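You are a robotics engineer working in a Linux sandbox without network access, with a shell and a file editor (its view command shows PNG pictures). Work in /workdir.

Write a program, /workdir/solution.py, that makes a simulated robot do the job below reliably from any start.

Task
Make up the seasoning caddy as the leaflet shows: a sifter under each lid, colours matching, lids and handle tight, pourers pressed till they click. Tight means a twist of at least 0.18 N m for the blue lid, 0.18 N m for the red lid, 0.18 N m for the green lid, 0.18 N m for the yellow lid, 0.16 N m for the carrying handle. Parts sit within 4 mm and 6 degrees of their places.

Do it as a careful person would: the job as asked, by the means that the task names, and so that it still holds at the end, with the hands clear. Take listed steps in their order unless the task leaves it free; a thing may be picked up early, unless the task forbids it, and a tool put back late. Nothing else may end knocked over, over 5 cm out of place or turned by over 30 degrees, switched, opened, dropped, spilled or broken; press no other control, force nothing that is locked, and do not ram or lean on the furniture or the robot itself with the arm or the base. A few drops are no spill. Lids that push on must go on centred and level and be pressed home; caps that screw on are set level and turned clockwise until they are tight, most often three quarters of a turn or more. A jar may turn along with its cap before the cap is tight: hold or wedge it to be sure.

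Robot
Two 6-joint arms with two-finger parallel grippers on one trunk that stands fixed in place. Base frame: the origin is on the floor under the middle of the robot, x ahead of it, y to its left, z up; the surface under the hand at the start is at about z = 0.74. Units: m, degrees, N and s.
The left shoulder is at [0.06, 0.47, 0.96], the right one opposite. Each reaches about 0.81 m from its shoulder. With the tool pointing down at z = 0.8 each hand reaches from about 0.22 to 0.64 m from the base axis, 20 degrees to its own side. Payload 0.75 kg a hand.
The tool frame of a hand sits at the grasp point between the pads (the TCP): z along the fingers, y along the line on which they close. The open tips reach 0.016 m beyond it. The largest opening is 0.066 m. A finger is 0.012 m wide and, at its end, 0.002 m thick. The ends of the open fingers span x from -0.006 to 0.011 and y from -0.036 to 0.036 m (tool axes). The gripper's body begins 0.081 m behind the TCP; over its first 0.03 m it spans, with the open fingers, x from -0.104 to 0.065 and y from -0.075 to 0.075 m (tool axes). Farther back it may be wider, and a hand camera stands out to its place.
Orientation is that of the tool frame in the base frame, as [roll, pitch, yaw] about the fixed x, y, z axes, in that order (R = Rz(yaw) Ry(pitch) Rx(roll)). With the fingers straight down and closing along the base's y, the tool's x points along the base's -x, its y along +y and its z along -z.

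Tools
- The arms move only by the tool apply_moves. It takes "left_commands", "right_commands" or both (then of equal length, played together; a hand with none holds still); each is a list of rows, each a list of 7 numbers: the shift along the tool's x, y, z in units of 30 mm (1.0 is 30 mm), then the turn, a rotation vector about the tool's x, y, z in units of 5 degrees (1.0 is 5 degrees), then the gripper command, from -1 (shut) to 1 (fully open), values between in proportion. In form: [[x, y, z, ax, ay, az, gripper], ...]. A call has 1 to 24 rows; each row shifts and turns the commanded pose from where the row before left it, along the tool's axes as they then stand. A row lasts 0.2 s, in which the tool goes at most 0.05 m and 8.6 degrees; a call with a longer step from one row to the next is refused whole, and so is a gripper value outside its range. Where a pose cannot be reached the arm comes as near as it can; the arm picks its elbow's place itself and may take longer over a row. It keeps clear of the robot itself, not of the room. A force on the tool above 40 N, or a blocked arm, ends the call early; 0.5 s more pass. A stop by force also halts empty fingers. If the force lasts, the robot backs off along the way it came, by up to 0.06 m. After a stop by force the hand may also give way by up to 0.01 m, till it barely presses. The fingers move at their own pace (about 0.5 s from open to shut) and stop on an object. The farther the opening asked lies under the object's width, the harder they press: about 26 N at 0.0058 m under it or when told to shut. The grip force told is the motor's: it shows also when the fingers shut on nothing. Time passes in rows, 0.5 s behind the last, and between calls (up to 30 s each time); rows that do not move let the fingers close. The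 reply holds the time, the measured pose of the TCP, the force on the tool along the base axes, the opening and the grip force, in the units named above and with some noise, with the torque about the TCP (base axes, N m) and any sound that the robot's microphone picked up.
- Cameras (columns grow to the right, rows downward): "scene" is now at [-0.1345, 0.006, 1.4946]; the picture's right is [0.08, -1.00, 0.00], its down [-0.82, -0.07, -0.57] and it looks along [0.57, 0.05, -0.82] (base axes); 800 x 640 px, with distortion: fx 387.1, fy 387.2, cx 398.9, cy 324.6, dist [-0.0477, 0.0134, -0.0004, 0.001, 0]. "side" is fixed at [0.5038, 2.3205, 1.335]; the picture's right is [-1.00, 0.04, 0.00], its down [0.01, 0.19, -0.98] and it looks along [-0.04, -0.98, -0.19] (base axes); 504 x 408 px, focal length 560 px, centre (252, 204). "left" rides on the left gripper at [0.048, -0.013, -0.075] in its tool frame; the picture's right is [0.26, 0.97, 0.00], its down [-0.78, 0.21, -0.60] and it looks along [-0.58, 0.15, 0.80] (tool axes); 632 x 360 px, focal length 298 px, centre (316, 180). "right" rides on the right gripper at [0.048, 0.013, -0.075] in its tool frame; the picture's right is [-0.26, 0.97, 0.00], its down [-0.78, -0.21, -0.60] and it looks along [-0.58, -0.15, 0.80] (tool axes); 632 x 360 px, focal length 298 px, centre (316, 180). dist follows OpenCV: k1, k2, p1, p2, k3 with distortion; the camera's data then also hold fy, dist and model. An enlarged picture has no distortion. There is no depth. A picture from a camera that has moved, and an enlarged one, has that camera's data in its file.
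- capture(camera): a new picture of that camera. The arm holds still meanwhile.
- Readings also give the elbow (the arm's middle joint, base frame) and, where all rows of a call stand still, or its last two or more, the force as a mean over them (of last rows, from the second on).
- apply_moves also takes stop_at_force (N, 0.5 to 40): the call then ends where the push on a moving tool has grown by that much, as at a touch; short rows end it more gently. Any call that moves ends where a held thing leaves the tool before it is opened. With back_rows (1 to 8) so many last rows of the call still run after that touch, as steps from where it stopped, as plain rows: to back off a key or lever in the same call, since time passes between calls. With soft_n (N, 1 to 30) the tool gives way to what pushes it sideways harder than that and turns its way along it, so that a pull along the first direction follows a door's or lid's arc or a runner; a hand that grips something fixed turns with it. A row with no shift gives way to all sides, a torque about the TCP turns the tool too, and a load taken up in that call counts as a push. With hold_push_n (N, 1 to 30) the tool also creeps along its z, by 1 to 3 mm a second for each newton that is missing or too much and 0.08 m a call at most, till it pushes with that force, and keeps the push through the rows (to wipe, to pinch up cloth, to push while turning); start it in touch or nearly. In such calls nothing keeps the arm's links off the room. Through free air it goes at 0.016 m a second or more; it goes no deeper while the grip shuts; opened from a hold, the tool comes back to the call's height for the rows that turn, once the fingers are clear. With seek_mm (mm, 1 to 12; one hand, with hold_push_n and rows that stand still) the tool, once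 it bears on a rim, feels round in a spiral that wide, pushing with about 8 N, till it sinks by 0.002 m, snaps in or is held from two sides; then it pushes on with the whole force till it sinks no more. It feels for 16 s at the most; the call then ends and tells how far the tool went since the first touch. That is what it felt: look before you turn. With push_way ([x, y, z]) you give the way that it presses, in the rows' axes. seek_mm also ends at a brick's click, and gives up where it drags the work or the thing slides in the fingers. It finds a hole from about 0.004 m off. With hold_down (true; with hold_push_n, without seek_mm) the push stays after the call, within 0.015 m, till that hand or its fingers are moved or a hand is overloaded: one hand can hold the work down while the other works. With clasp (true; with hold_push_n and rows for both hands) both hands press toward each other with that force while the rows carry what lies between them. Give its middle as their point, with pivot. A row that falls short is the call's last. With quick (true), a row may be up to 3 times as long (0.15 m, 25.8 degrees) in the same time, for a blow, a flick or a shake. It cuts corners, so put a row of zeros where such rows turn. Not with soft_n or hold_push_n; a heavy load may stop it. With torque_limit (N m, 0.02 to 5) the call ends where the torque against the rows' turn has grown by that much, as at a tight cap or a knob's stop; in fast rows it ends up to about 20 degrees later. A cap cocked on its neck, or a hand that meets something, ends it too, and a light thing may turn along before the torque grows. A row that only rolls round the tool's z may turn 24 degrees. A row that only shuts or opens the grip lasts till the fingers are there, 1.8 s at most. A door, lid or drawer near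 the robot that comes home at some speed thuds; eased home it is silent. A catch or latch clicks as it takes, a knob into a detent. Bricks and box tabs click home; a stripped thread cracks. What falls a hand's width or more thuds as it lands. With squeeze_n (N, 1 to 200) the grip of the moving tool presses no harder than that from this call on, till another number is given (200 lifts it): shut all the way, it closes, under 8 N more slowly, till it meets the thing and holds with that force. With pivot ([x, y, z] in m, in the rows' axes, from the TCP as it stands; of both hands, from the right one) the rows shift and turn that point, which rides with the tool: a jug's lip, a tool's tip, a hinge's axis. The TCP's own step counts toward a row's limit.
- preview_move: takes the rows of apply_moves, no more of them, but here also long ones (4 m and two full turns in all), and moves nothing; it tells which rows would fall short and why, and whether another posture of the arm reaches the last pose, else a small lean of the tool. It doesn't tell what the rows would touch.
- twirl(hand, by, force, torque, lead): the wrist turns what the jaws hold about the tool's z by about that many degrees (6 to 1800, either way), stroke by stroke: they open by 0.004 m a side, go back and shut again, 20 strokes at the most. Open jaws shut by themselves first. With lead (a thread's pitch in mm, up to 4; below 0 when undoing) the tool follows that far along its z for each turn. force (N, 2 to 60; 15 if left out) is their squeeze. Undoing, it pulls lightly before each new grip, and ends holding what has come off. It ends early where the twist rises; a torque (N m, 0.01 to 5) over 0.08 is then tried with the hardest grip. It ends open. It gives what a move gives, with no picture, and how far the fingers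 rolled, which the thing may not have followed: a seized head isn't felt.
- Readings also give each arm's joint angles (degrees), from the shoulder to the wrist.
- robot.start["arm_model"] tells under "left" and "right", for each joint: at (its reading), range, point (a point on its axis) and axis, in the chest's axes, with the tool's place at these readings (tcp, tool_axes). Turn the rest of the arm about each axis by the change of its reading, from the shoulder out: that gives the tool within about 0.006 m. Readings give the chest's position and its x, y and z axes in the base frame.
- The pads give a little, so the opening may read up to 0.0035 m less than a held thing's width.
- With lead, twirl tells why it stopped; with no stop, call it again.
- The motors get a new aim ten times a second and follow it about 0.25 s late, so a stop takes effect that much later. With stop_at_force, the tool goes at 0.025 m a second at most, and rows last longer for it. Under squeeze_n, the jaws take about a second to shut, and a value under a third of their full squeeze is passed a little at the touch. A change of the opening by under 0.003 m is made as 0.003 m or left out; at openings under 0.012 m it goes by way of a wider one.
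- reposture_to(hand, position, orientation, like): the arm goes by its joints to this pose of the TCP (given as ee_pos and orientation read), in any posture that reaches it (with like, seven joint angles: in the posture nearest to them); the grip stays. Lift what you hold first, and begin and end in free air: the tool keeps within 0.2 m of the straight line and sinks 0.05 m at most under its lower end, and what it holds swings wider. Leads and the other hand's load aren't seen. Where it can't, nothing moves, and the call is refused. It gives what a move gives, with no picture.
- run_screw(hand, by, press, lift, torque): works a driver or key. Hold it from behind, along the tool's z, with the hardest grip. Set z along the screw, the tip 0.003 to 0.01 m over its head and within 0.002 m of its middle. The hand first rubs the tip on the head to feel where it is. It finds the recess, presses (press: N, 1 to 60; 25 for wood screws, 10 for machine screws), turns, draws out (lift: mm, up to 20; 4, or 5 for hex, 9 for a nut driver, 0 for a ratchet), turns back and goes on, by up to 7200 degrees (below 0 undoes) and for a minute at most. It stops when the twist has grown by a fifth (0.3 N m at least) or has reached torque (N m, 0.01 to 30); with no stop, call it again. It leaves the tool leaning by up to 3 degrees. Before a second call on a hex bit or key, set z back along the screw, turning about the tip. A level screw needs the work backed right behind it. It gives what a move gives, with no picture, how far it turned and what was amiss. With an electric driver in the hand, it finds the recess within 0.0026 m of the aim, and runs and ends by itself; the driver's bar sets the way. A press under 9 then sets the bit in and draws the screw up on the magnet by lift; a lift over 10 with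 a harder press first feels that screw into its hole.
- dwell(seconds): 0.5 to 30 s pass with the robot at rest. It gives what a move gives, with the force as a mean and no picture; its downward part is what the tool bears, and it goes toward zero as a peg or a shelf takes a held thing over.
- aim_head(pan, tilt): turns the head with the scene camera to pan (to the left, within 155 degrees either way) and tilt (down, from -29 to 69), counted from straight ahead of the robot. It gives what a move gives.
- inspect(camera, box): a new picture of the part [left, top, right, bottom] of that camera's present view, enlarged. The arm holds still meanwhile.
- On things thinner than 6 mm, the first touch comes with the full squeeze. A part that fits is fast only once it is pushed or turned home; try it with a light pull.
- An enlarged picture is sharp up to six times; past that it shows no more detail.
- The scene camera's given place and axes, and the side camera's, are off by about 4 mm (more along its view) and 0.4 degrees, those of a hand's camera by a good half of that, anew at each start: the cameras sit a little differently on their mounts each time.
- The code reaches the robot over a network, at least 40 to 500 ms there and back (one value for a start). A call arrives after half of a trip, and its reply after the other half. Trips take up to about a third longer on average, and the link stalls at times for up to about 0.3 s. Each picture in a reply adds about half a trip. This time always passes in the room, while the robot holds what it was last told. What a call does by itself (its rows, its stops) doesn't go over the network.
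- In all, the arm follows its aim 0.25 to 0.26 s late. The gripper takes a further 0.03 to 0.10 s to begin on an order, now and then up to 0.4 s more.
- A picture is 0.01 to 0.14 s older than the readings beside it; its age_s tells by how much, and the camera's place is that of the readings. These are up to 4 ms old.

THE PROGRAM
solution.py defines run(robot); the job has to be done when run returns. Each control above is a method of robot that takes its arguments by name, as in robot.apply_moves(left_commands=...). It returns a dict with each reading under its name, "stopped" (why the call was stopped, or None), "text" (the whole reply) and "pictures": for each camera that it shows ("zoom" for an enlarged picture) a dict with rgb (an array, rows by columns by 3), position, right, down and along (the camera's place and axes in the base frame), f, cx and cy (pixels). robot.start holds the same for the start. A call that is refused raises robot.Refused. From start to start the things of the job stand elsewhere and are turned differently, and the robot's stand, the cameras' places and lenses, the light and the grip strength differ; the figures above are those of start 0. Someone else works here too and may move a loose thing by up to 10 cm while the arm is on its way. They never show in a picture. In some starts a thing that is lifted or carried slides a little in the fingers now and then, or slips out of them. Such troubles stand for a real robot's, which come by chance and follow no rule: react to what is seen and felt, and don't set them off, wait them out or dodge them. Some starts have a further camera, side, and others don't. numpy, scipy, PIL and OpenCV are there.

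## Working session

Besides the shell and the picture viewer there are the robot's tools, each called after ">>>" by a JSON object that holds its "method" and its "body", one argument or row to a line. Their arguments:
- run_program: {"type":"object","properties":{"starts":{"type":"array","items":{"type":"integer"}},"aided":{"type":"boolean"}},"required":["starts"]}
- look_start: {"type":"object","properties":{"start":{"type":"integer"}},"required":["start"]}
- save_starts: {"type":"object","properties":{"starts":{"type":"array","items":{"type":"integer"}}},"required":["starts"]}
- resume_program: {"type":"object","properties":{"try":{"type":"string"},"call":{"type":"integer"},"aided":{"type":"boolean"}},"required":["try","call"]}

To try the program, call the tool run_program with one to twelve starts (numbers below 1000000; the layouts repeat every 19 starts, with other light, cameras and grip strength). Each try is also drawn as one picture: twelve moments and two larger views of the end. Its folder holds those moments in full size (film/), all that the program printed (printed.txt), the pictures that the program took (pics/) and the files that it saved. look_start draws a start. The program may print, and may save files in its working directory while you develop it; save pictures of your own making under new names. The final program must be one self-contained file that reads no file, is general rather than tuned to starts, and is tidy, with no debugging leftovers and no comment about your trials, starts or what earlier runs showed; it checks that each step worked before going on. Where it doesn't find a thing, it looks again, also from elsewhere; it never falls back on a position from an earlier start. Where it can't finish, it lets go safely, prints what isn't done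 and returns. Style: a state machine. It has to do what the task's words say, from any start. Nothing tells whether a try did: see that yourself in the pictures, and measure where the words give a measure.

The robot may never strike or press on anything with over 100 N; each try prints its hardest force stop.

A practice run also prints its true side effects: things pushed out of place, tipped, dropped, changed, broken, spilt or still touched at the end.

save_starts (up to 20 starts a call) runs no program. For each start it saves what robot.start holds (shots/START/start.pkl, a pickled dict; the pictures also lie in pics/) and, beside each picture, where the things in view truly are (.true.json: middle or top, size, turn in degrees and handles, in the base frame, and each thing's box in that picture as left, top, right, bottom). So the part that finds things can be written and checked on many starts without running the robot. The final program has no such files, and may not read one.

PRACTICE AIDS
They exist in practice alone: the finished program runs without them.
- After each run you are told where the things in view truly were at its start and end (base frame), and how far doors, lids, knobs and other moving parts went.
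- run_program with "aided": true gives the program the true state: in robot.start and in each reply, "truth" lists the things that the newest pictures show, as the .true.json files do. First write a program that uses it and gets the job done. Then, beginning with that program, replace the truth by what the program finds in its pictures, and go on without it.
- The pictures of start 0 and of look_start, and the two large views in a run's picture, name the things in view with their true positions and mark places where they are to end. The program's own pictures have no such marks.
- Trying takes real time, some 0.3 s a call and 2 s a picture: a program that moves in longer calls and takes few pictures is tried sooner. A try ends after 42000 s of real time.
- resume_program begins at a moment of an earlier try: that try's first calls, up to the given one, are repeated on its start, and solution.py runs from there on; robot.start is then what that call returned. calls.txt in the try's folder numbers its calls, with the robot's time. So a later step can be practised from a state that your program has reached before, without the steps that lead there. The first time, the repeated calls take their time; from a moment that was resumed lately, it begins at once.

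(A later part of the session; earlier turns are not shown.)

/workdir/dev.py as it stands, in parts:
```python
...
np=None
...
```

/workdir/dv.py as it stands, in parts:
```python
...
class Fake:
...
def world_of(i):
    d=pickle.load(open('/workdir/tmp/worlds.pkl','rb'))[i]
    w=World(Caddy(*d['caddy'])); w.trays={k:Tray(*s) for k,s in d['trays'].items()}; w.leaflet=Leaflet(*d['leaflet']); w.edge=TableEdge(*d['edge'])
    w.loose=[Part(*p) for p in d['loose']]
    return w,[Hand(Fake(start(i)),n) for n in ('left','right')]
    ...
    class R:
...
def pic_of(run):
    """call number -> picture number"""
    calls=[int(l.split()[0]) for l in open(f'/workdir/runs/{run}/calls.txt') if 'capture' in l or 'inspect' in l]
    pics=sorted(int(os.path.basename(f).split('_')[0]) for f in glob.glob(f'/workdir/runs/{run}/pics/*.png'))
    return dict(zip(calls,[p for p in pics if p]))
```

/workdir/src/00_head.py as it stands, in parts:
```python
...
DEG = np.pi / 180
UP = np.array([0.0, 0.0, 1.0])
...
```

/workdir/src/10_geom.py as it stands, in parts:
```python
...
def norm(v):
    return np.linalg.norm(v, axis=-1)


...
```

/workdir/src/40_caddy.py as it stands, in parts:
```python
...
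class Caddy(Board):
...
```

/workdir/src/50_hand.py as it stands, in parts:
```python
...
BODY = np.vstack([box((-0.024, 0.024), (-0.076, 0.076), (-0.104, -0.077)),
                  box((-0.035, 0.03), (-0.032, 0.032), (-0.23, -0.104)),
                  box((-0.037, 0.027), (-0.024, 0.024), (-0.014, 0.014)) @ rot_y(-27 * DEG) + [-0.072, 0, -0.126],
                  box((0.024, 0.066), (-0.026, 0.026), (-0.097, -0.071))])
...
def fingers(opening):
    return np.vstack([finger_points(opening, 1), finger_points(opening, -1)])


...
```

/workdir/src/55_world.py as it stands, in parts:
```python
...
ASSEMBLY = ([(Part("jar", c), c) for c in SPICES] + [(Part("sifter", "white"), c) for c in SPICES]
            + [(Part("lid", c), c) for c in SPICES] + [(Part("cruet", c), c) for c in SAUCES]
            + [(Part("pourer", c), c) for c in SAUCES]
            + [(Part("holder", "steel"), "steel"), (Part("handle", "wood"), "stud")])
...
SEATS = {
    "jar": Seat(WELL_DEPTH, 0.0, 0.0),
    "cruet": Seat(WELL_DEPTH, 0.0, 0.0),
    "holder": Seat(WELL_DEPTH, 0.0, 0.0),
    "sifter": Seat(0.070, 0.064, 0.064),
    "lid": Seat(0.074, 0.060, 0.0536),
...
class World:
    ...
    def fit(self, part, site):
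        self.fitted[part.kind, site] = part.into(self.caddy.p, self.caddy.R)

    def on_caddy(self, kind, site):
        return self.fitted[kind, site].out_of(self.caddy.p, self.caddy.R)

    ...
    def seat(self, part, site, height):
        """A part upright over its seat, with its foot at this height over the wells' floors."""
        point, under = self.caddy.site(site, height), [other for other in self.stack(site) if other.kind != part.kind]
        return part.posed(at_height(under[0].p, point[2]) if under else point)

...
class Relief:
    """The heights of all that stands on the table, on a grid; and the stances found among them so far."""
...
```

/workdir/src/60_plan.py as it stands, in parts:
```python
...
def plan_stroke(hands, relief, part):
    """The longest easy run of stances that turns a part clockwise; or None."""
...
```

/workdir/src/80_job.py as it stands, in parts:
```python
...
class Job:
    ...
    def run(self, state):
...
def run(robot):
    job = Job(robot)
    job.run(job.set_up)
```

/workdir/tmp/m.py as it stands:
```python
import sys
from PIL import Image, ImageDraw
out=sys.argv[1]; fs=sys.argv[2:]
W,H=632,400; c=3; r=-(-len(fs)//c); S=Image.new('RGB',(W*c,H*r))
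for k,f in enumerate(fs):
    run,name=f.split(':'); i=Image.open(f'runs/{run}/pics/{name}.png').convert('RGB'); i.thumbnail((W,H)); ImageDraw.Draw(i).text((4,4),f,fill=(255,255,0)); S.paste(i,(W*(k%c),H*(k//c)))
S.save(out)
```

View /workdir/tmp/b.png

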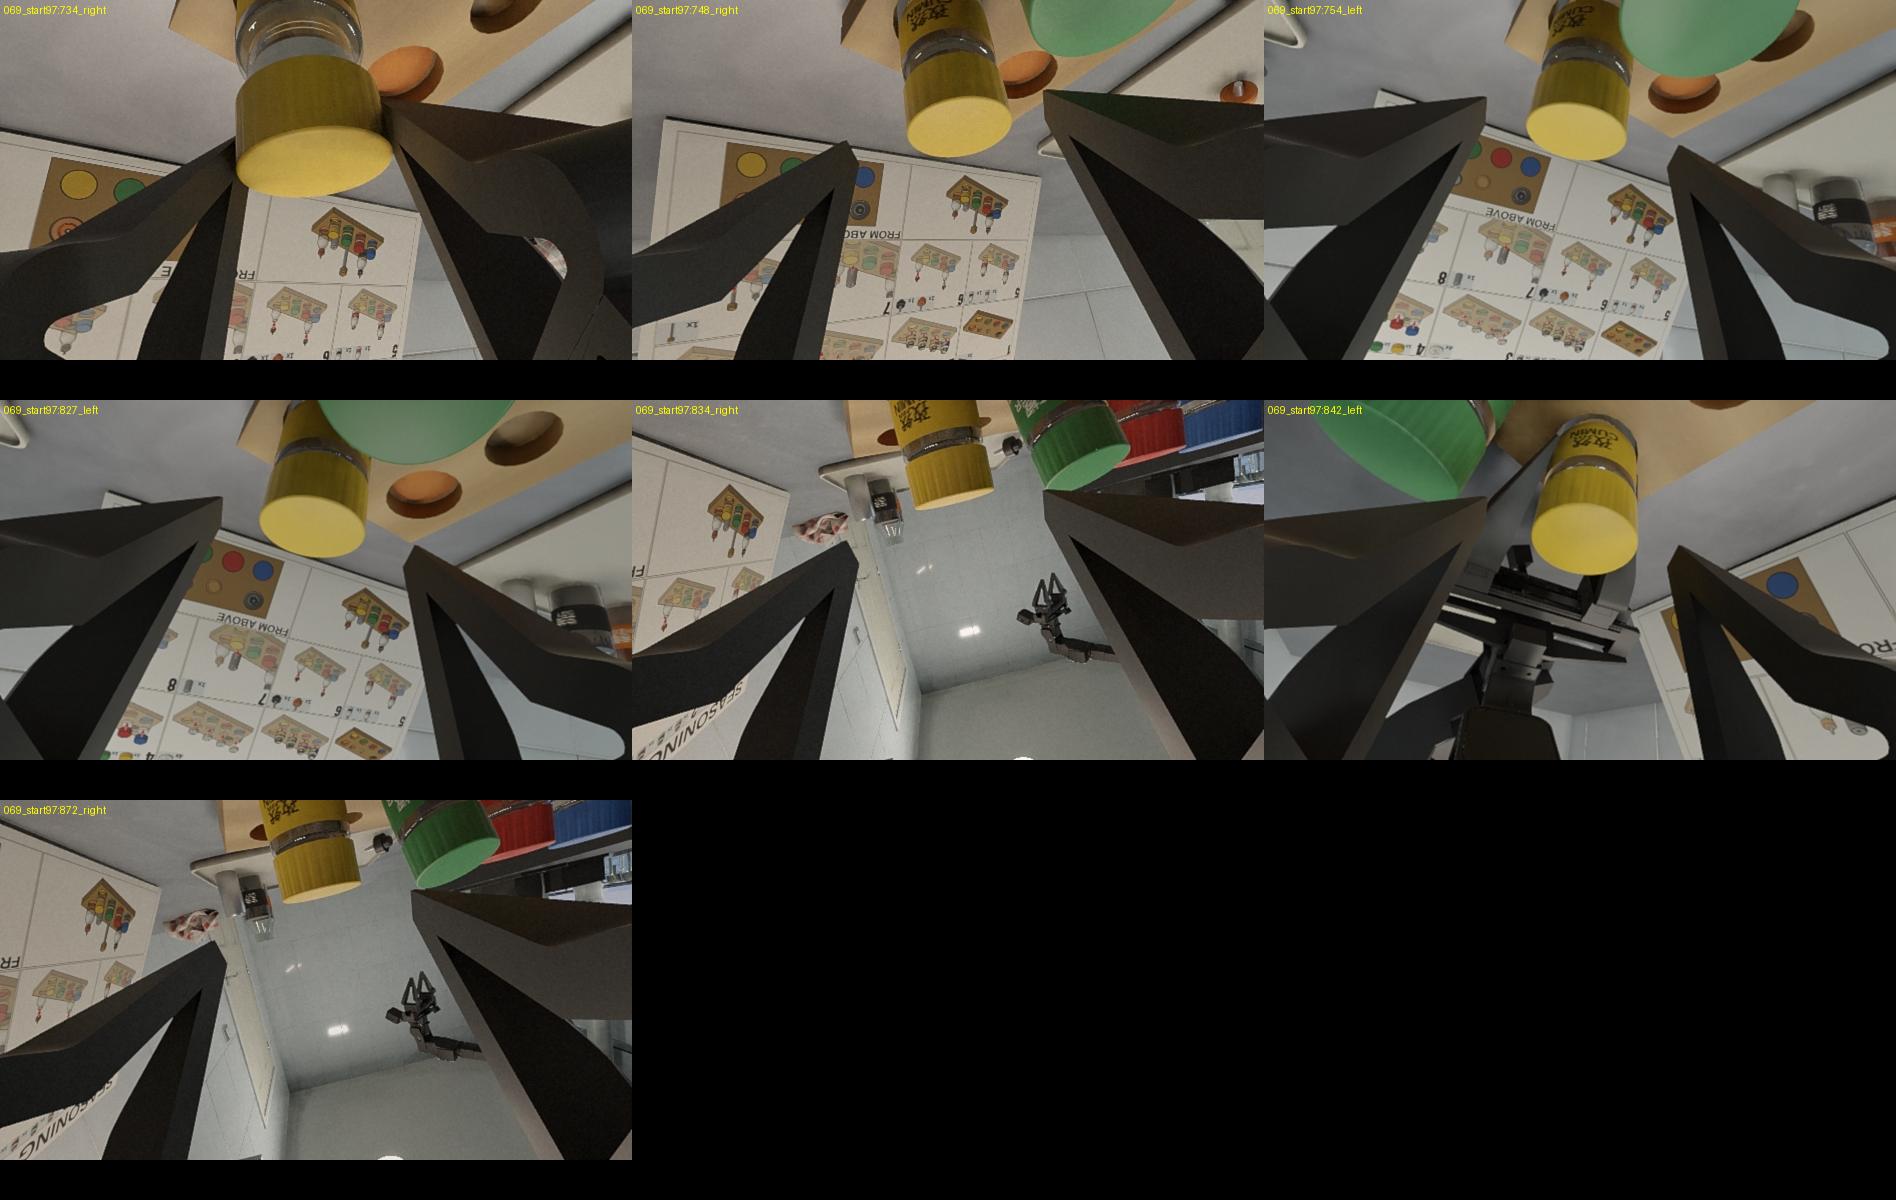

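```bash
cd /workdir && cat > t114.py <<'E'
from t110 import *
w,hands=world_of(2)
def sd(points,part):
    d=points-part.p; r=norm(d[:,:2])-part.radius; z=d[:,2]-part.height
    return np.hypot(np.maximum(r,0),np.maximum(z,0))+np.minimum(np.maximum(r,z),0),r,z
for cad in ((.398,.068,-13),(.402,.072,-13),(.394,.064,-13),(.404,.062,-13),(.39,.072,-13),(.44,.086,-8),(.43,.08,-5)):
    w.caddy=Caddy(cad[0],cad[1],cad[2]*DEG); w.fitted={}; w.loose=[p for p in w.loose if p.kind in('cruet','pourer','holder','handle')]
    for p,s in ASSEMBLY[:12]: w.fit(w.seat(p,s,SEATS[p.kind].rest if (p.kind,s)==('lid','yellow') else SEATS[p.kind].home),s)
    rel=Relief(w,[k for k in w.fitted if k[1]=='yellow']); run=plan_stroke(hands,rel,w.on_caddy('lid','yellow')); g=w.on_caddy('lid','green')
    print(cad,run[0].hand.name,run[0].grasp.angle/DEG,len(run),'open',[round(s.opening*1e3) for s in run],'cost',[round(s.cost) for s in run])
    for name,pts in (('fingers',fingers(run[0].opening)),('body',BODY)):
        row=[]
        for s in run:
            D,r,z=sd(s.p-.0064*UP+pts@s.R.T,g); k=D.argmin(); row.append('%.0f'%(D[k]*1e3))
        print('   ',name,*row)
E
python3 t114.py; python3 - <<'E'
from dv import *
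m={v:k for k,v in pic_of('069_start97').items()}; print(m[754],m[827])
print(''.join(open('runs/069_start97/calls.txt').readlines()[m[754]-1:m[827]]).replace(' s apply_moves\n',' | '))
E
cat src/20_arm.py | sed -n 95,245p
```

```text
(0.398, 0.068, -13) left 29.999999999999996 15 open [63, 63, 63, 63, 63, 63, 63, 63, 63, 63, 63, 63, 63, 63, 63] cost [0, 0, 0, 0, 0, 0, 0, 0, 0, 0, 0, 0, 1, 1, 0]
    fingers 17 21 26 28 24 19 15 12 9 5 3 2 3 5 9
    body 28 28 28 28 28 28 29 31 35 40 46 51 56 59 63
(0.402, 0.072, -13) left 29.999999999999996 15 open [63, 63, 63, 63, 63, 63, 63, 63, 63, 63, 63, 63, 63, 63, 63] cost [0, 0, 0, 0, 0, 0, 0, 0, 0, 0, 0, 0, 1, 1, 0]
    fingers 17 21 26 28 24 19 15 12 9 5 3 2 3 5 9
    body 28 28 28 28 28 28 29 31 35 40 46 51 56 59 63
(0.394, 0.064, -13) left 29.999999999999996 16 open [63, 63, 63, 63, 63, 63, 63, 63, 63, 63, 63, 63, 63, 63, 63, 63] cost [1, 0, 0, 0, 0, 0, 0, 0, 0, 0, 0, 0, 1, 1, 0, 1]
    fingers 17 21 26 28 24 19 15 12 9 5 3 2 3 5 9 10
    body 28 28 28 28 28 28 29 31 35 40 46 51 56 59 63 67
(0.404, 0.062, -13) left 29.999999999999996 14 open [63, 63, 63, 63, 63, 63, 63, 63, 63, 63, 63, 63, 63, 63] cost [0, 0, 0, 0, 0, 0, 0, 0, 0, 0, 0, 1, 1, 1]
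    fingers 21 26 28 24 19 15 12 9 5 3 2 3 5 9
    body 28 28 28 28 28 29 31 35 40 46 51 56 59 63
(0.39, 0.072, -13) left 29.999999999999996 17 open [63, 63, 63, 63, 63, 63, 63, 63, 63, 63, 63, 63, 63, 63, 63, 63, 63] cost [1, 0, 0, 0, 0, 0, 0, 0, 0, 0, 0, 0, 0, 1, 1, 0, 0]
    fingers 14 17 21 26 28 24 19 15 12 9 5 3 2 3 5 9 10
    body 29 28 28 28 28 28 28 29 31 35 40 46 51 56 59 63 67
(0.44, 0.086, -8) left 29.999999999999996 13 open [63, 63, 63, 63, 63, 63, 63, 63, 63, 63, 63, 63, 63] cost [0, 0, 0, 0, 0, 0, 0, 0, 0, 0, 0, 1, 1]
    fingers 25 29 25 21 17 13 10 6 3 2 2 4 8
    body 28 28 28 28 28 30 33 38 44 49 55 57 61
(0.43, 0.08, -5) left 29.999999999999996 14 open [63, 63, 63, 63, 63, 63, 63, 63, 63, 63, 63, 63, 63, 63] cost [1, 0, 0, 0, 0, 0, 0, 0, 0, 0, 1, 1, 1, 1]
    fingers 22 26 28 23 19 15 12 9 5 3 2 3 6 9
    body 28 28 28 28 28 29 31 35 40 46 51 56 59 63
700 771
700 1199.7 s capture
701 1201.0 | 702 1201.7 | 703 1202.9 | 704 1203.7 | 705 1205.1 | 706 1206.4 | 707 1207.2 | 708 1208.0 | 709 1209.5 | 710 1213.0 | 711 1213.8 | 712 1214.8 | 713 1218.4 | 714 1219.1 | 715 1219.9 | 716 1220.9 | 717 1222.3 | 718 1226.1 | 719 1226.9 | 720 1227.9 | 721 1231.5 | 722 1232.3 | 723 1233.8 | 724 1237.5 | 725 1238.3 | 726 1239.3 | 727 1242.9 | 728 1243.6 | 729 1245.1 | 730 1248.7 | 731 1249.5 | 732 1250.4 | 733 1254.0 | 734 1254.9 | 735 1256.4 | 736 1260.2 | 737 1260.9 | 738 1261.9 | 739 1265.5 | 740 1266.2 | 741 1267.7 | 742 1271.3 | 743 1272.1 | 744 1273.0 | 745 1276.6 | 746 1277.4 | 747 1278.9 | 748 1282.5 | 749 1283.2 | 750 1284.2 | 751 1287.8 | 752 1288.5 | 753 1289.3 | 754 1290.1 | 755 1291.6 | 756 1295.1 | 757 1295.9 | 758 1296.9 | 759 1300.5 | 760 1301.3 | 761 1302.1 | 762 1302.9 | 763 1303.8 | 764 1305.3 | 765 1309.2 | 766 1310.0 | 767 1310.9 | 768 1312.0 | 769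 1317.5 | 770 1319.9 | 771 1320.0 s capture

        J = np.cross(axes, p - points).T
        self.q = angles + J.T @ np.linalg.solve(J @ J.T + 0.01 * np.eye(3), get("ee_pos") - self.shoulder - p)
        self.width, self.force, self.torque = float(get("grip_width")), get("force"), get("ft_torque")
        self.heard_click |= "snap" in reply["text"]

    def pose(self, q=None, calibration=None):
        """Where the TCP truly is at the joint readings q, and its axes."""
        c = self.calibration if calibration is None else calibration
        p, R = chain((self.q if q is None else q) + np.r_[0, c[:5]])[:2]
        base = rot(c[8:11])
        return self.shoulder + c[5:8] + base @ p, base @ R

    def mount(self, calibration=None):
        """The camera's place and axes in the tool frame."""
        c = self.calibration if calibration is None else calibration
        return self.lens + c[11:14], self.lens_axes @ rot(c[14:17])

    def camera(self, q=None, calibration=None):
        p, R = self.pose(q, calibration)
        lens, axes = self.mount(calibration)
        return p + R @ lens, R @ axes

    def solve(self, p, R, near=WRIST_DOWN, margin=0.0):
        """The joint readings that put the TCP truly at this pose, the wrist as in near; or None."""
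        c = self.calibration
        base = rot(c[8:11])
        q = inverse(base.T @ (p - self.shoulder - c[5:8]), base.T @ R, near + np.r_[0, c[:5]])
        if q is None:
            return None
        q -= np.r_[0, c[:5]]
        within = np.all(q > JOINT_LOW + margin) and np.all(q < JOINT_HIGH - margin)
        return q if within and abs(q[4]) > LEAST_BEND + margin else None

    def path(self, poses, start=None):
        """Joint readings along a list of poses, or None if one is out of reach."""
        qs = [self.q if start is None else start]
        for p, R in poses:
            qs.append(self.solve(p, R, qs[-1]))
            if qs[-1] is None:
                return None
        return qs[1:]

    # -- moves

    def lead(self, q, force=(0, 0, 0), torque=(0, 0, 0)):
        """How far the aims lead the joints, friction apart, when the tool exerts this force and torque."""
        return sag(q) + wrench_torques(q, force, torque) / STIFFNESS

    def send(self, aims, openings=None, **options):
        """Runs the motors' aims through these joint angles, a row each."""
        rows, ends = [], []
        last = self.aim
        for k, aim in enumerate(aims):
            (p0, R0), (p1, R1) = chain(last)[:2], chain(aim)[:2]
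            turn = max(norm(rot_vector(R0.T @ R1)), np.abs(aim - last).max() / 2)
            parts = int(max(1, np.ceil(norm(p1 - p0) / 0.045), np.ceil(turn / (8 * DEG))))
            if openings is not None:
                self.opening = openings[k]
            for q in np.linspace(last, aim, parts + 1)[1:]:
                p1, R1 = chain(q)[:2]
                rows.append([*(R0.T @ (p1 - p0) / 0.03), *(rot_vector(R0.T @ R1) / (5 * DEG)),
                             np.clip(2 * self.opening / OPEN - 1, -1, 1)])
                ends.append(q)
                p0, R0 = p1, R1
            last = aim
        for k in range(0, len(rows), 24):
            commands = {f"{self.name}_commands": np.array(rows[k:k + 24]).tolist()}
            reply = self.robot.apply_moves(**commands, **options)
            self.read(reply)
            self.aim = ends[k:k + 24][-1]
            if reply["stopped"]:
                self.find_aim()
                return reply["stopped"]
            if "leant on" in reply["text"]:
                return "it leant on something"
        return None

    def find_aim(self):
        """Works out the motors' aims from the force reading, after a call was cut short."""
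        _, _, points, axes = chain(self.q)
        torques = np.r_[np.cross(axes[:3], points[3] - points[:3]) @ self.force, axes[3:] @ self.torque]
        self.aim = self.q + sag(self.q) - torques / STIFFNESS

    def follow(self, qs, force=(0, 0, 0), torque=(0, 0, 0), free=True, **options):
        """Moves through the joint readings qs, a row each. Returns why it was stopped, or None."""
        aims, first, last = [], self.q, self.q
            ahead = qs[min(k + 1, len(qs) - 1)] - last
            moving = np.abs(ahead) > STILL
            way = np.sign(ahead) * moving if k == 0 else np.where(moving, np.sign(ahead), way)
            aims.append(q + self.lead(q, force, torque) + self.play[:, 0] + way * self.play[:, 1])
            last = np.where(moving, q, last)
        stopped = self.send(aims, **options)
        if free and not stopped:
            self.learn_play(way * (way * (self.q - first) > 0.12 * DEG))
        return stopped

    def learn_play(self, way):
        """Learns from the joints that have just slid how far their aims must lead: a bias, and friction."""
        self.play_spread[:, 0, 0] += (0.05 * DEG) ** 2
        for j in np.nonzero(way)[0]:
            h, spread = np.array([1.0, way[j]]), self.play_spread[j]
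            surprise = (self.aim - self.q - self.lead(self.q))[j] - h @ self.play[j]
            gain = spread @ h / (h @ spread @ h + (0.15 * DEG) ** 2)
            self.play[j] += gain * np.clip(surprise, -0.5 * DEG, 0.5 * DEG)
            self.play_spread[j] = spread - np.outer(gain, h @ spread)

    def line(self, p, R=None, step=0.03):
        """Joint readings along a straight, eased move to this pose, or None."""
        p0, R0 = self.pose()
        vector = np.zeros(3) if R is None else rot_vector(R @ R0.T)
        count = int(max(1, np.ceil(1.3 * norm(p - p0) / step), np.ceil(1.3 * norm(vector) / (6 * DEG))))
        return self.path([(p0 + s * (p - p0), rot(s * vector) @ R0) for s in eased(count)])

    def sparing_waist(self, q, point):
        """Joint readings that put a point of the tool where q does, but spare the waist a step too fine for it."""
        step = q[0] - self.q[0]
        if abs(step) > 0.4 * DEG:
            return q
        _, _, points, axes = chain(q)
        J = np.vstack([np.cross(axes, point - self.shoulder - points).T, 0.05 * axes.T])
        return q + step * np.r_[-1, np.linalg.lstsq(J[:, 1:], J[:, 0], rcond=None)[0]]

    def swing(self, q):
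        """Goes to the joint readings q by the joints, through free air."""
        return self.follow(joint_steps(self.q, q))

    def restart(self, q):
        """Goes to q by an absolute order, after which the motors' aims are known exactly."""
        aim = q + self.lead(q)
        p, R = chain(aim)[:2]
        like = np.insert(aim * [self.side, 1, 1, self.side, 1, self.side], 2, 0) / DEG
        self.read(self.robot.reposture_to(
            hand=self.name, position=(p + self.shoulder).tolist(), like=like.tolist(),
            orientation=Rotation.from_matrix(R).as_euler("xyz", degrees=True).tolist()))
        self.aim = aim

    def grip(self, opening, **options):
        return self.send([self.aim], [opening], **options)


def eased(count):
    """Shares of a move after each of its rows, slower at both ends."""
    s = np.linspace(0, 1, count + 1)[1:]
    return s - 0.6 * np.sin(2 * np.pi * s) / (2 * np.pi) if count > 2 else s


def joint_steps(a, b):
    """Joint readings along an eased move from a to b, a row each."""
    rows = max(norm(chain(b)[0] - chain(a)[0]) / 0.027, np.abs(b - a).max() / (5 * DEG))
    return [a + s * (b - a) for s in eased(int(np.ceil(rows)))]
```

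```bash
cd /workdir; python3 tmp/m.py tmp/b.png $(for n in 407_zoom 411_right 428_right 439_zoom 443_right 459_right 469_zoom 473_right 490_zoom 495_right 505_right 519_right; do echo 069_start109:$n; done); python3 tmp/m.py tmp/c.png $(for n in 284_right 292_right 294_right 299_right 302_right 311_right 325_right 336_right 340_right 346_left 377_right 402_right; do echo 069_start109:$n; done)
```

```text
(no output)
```

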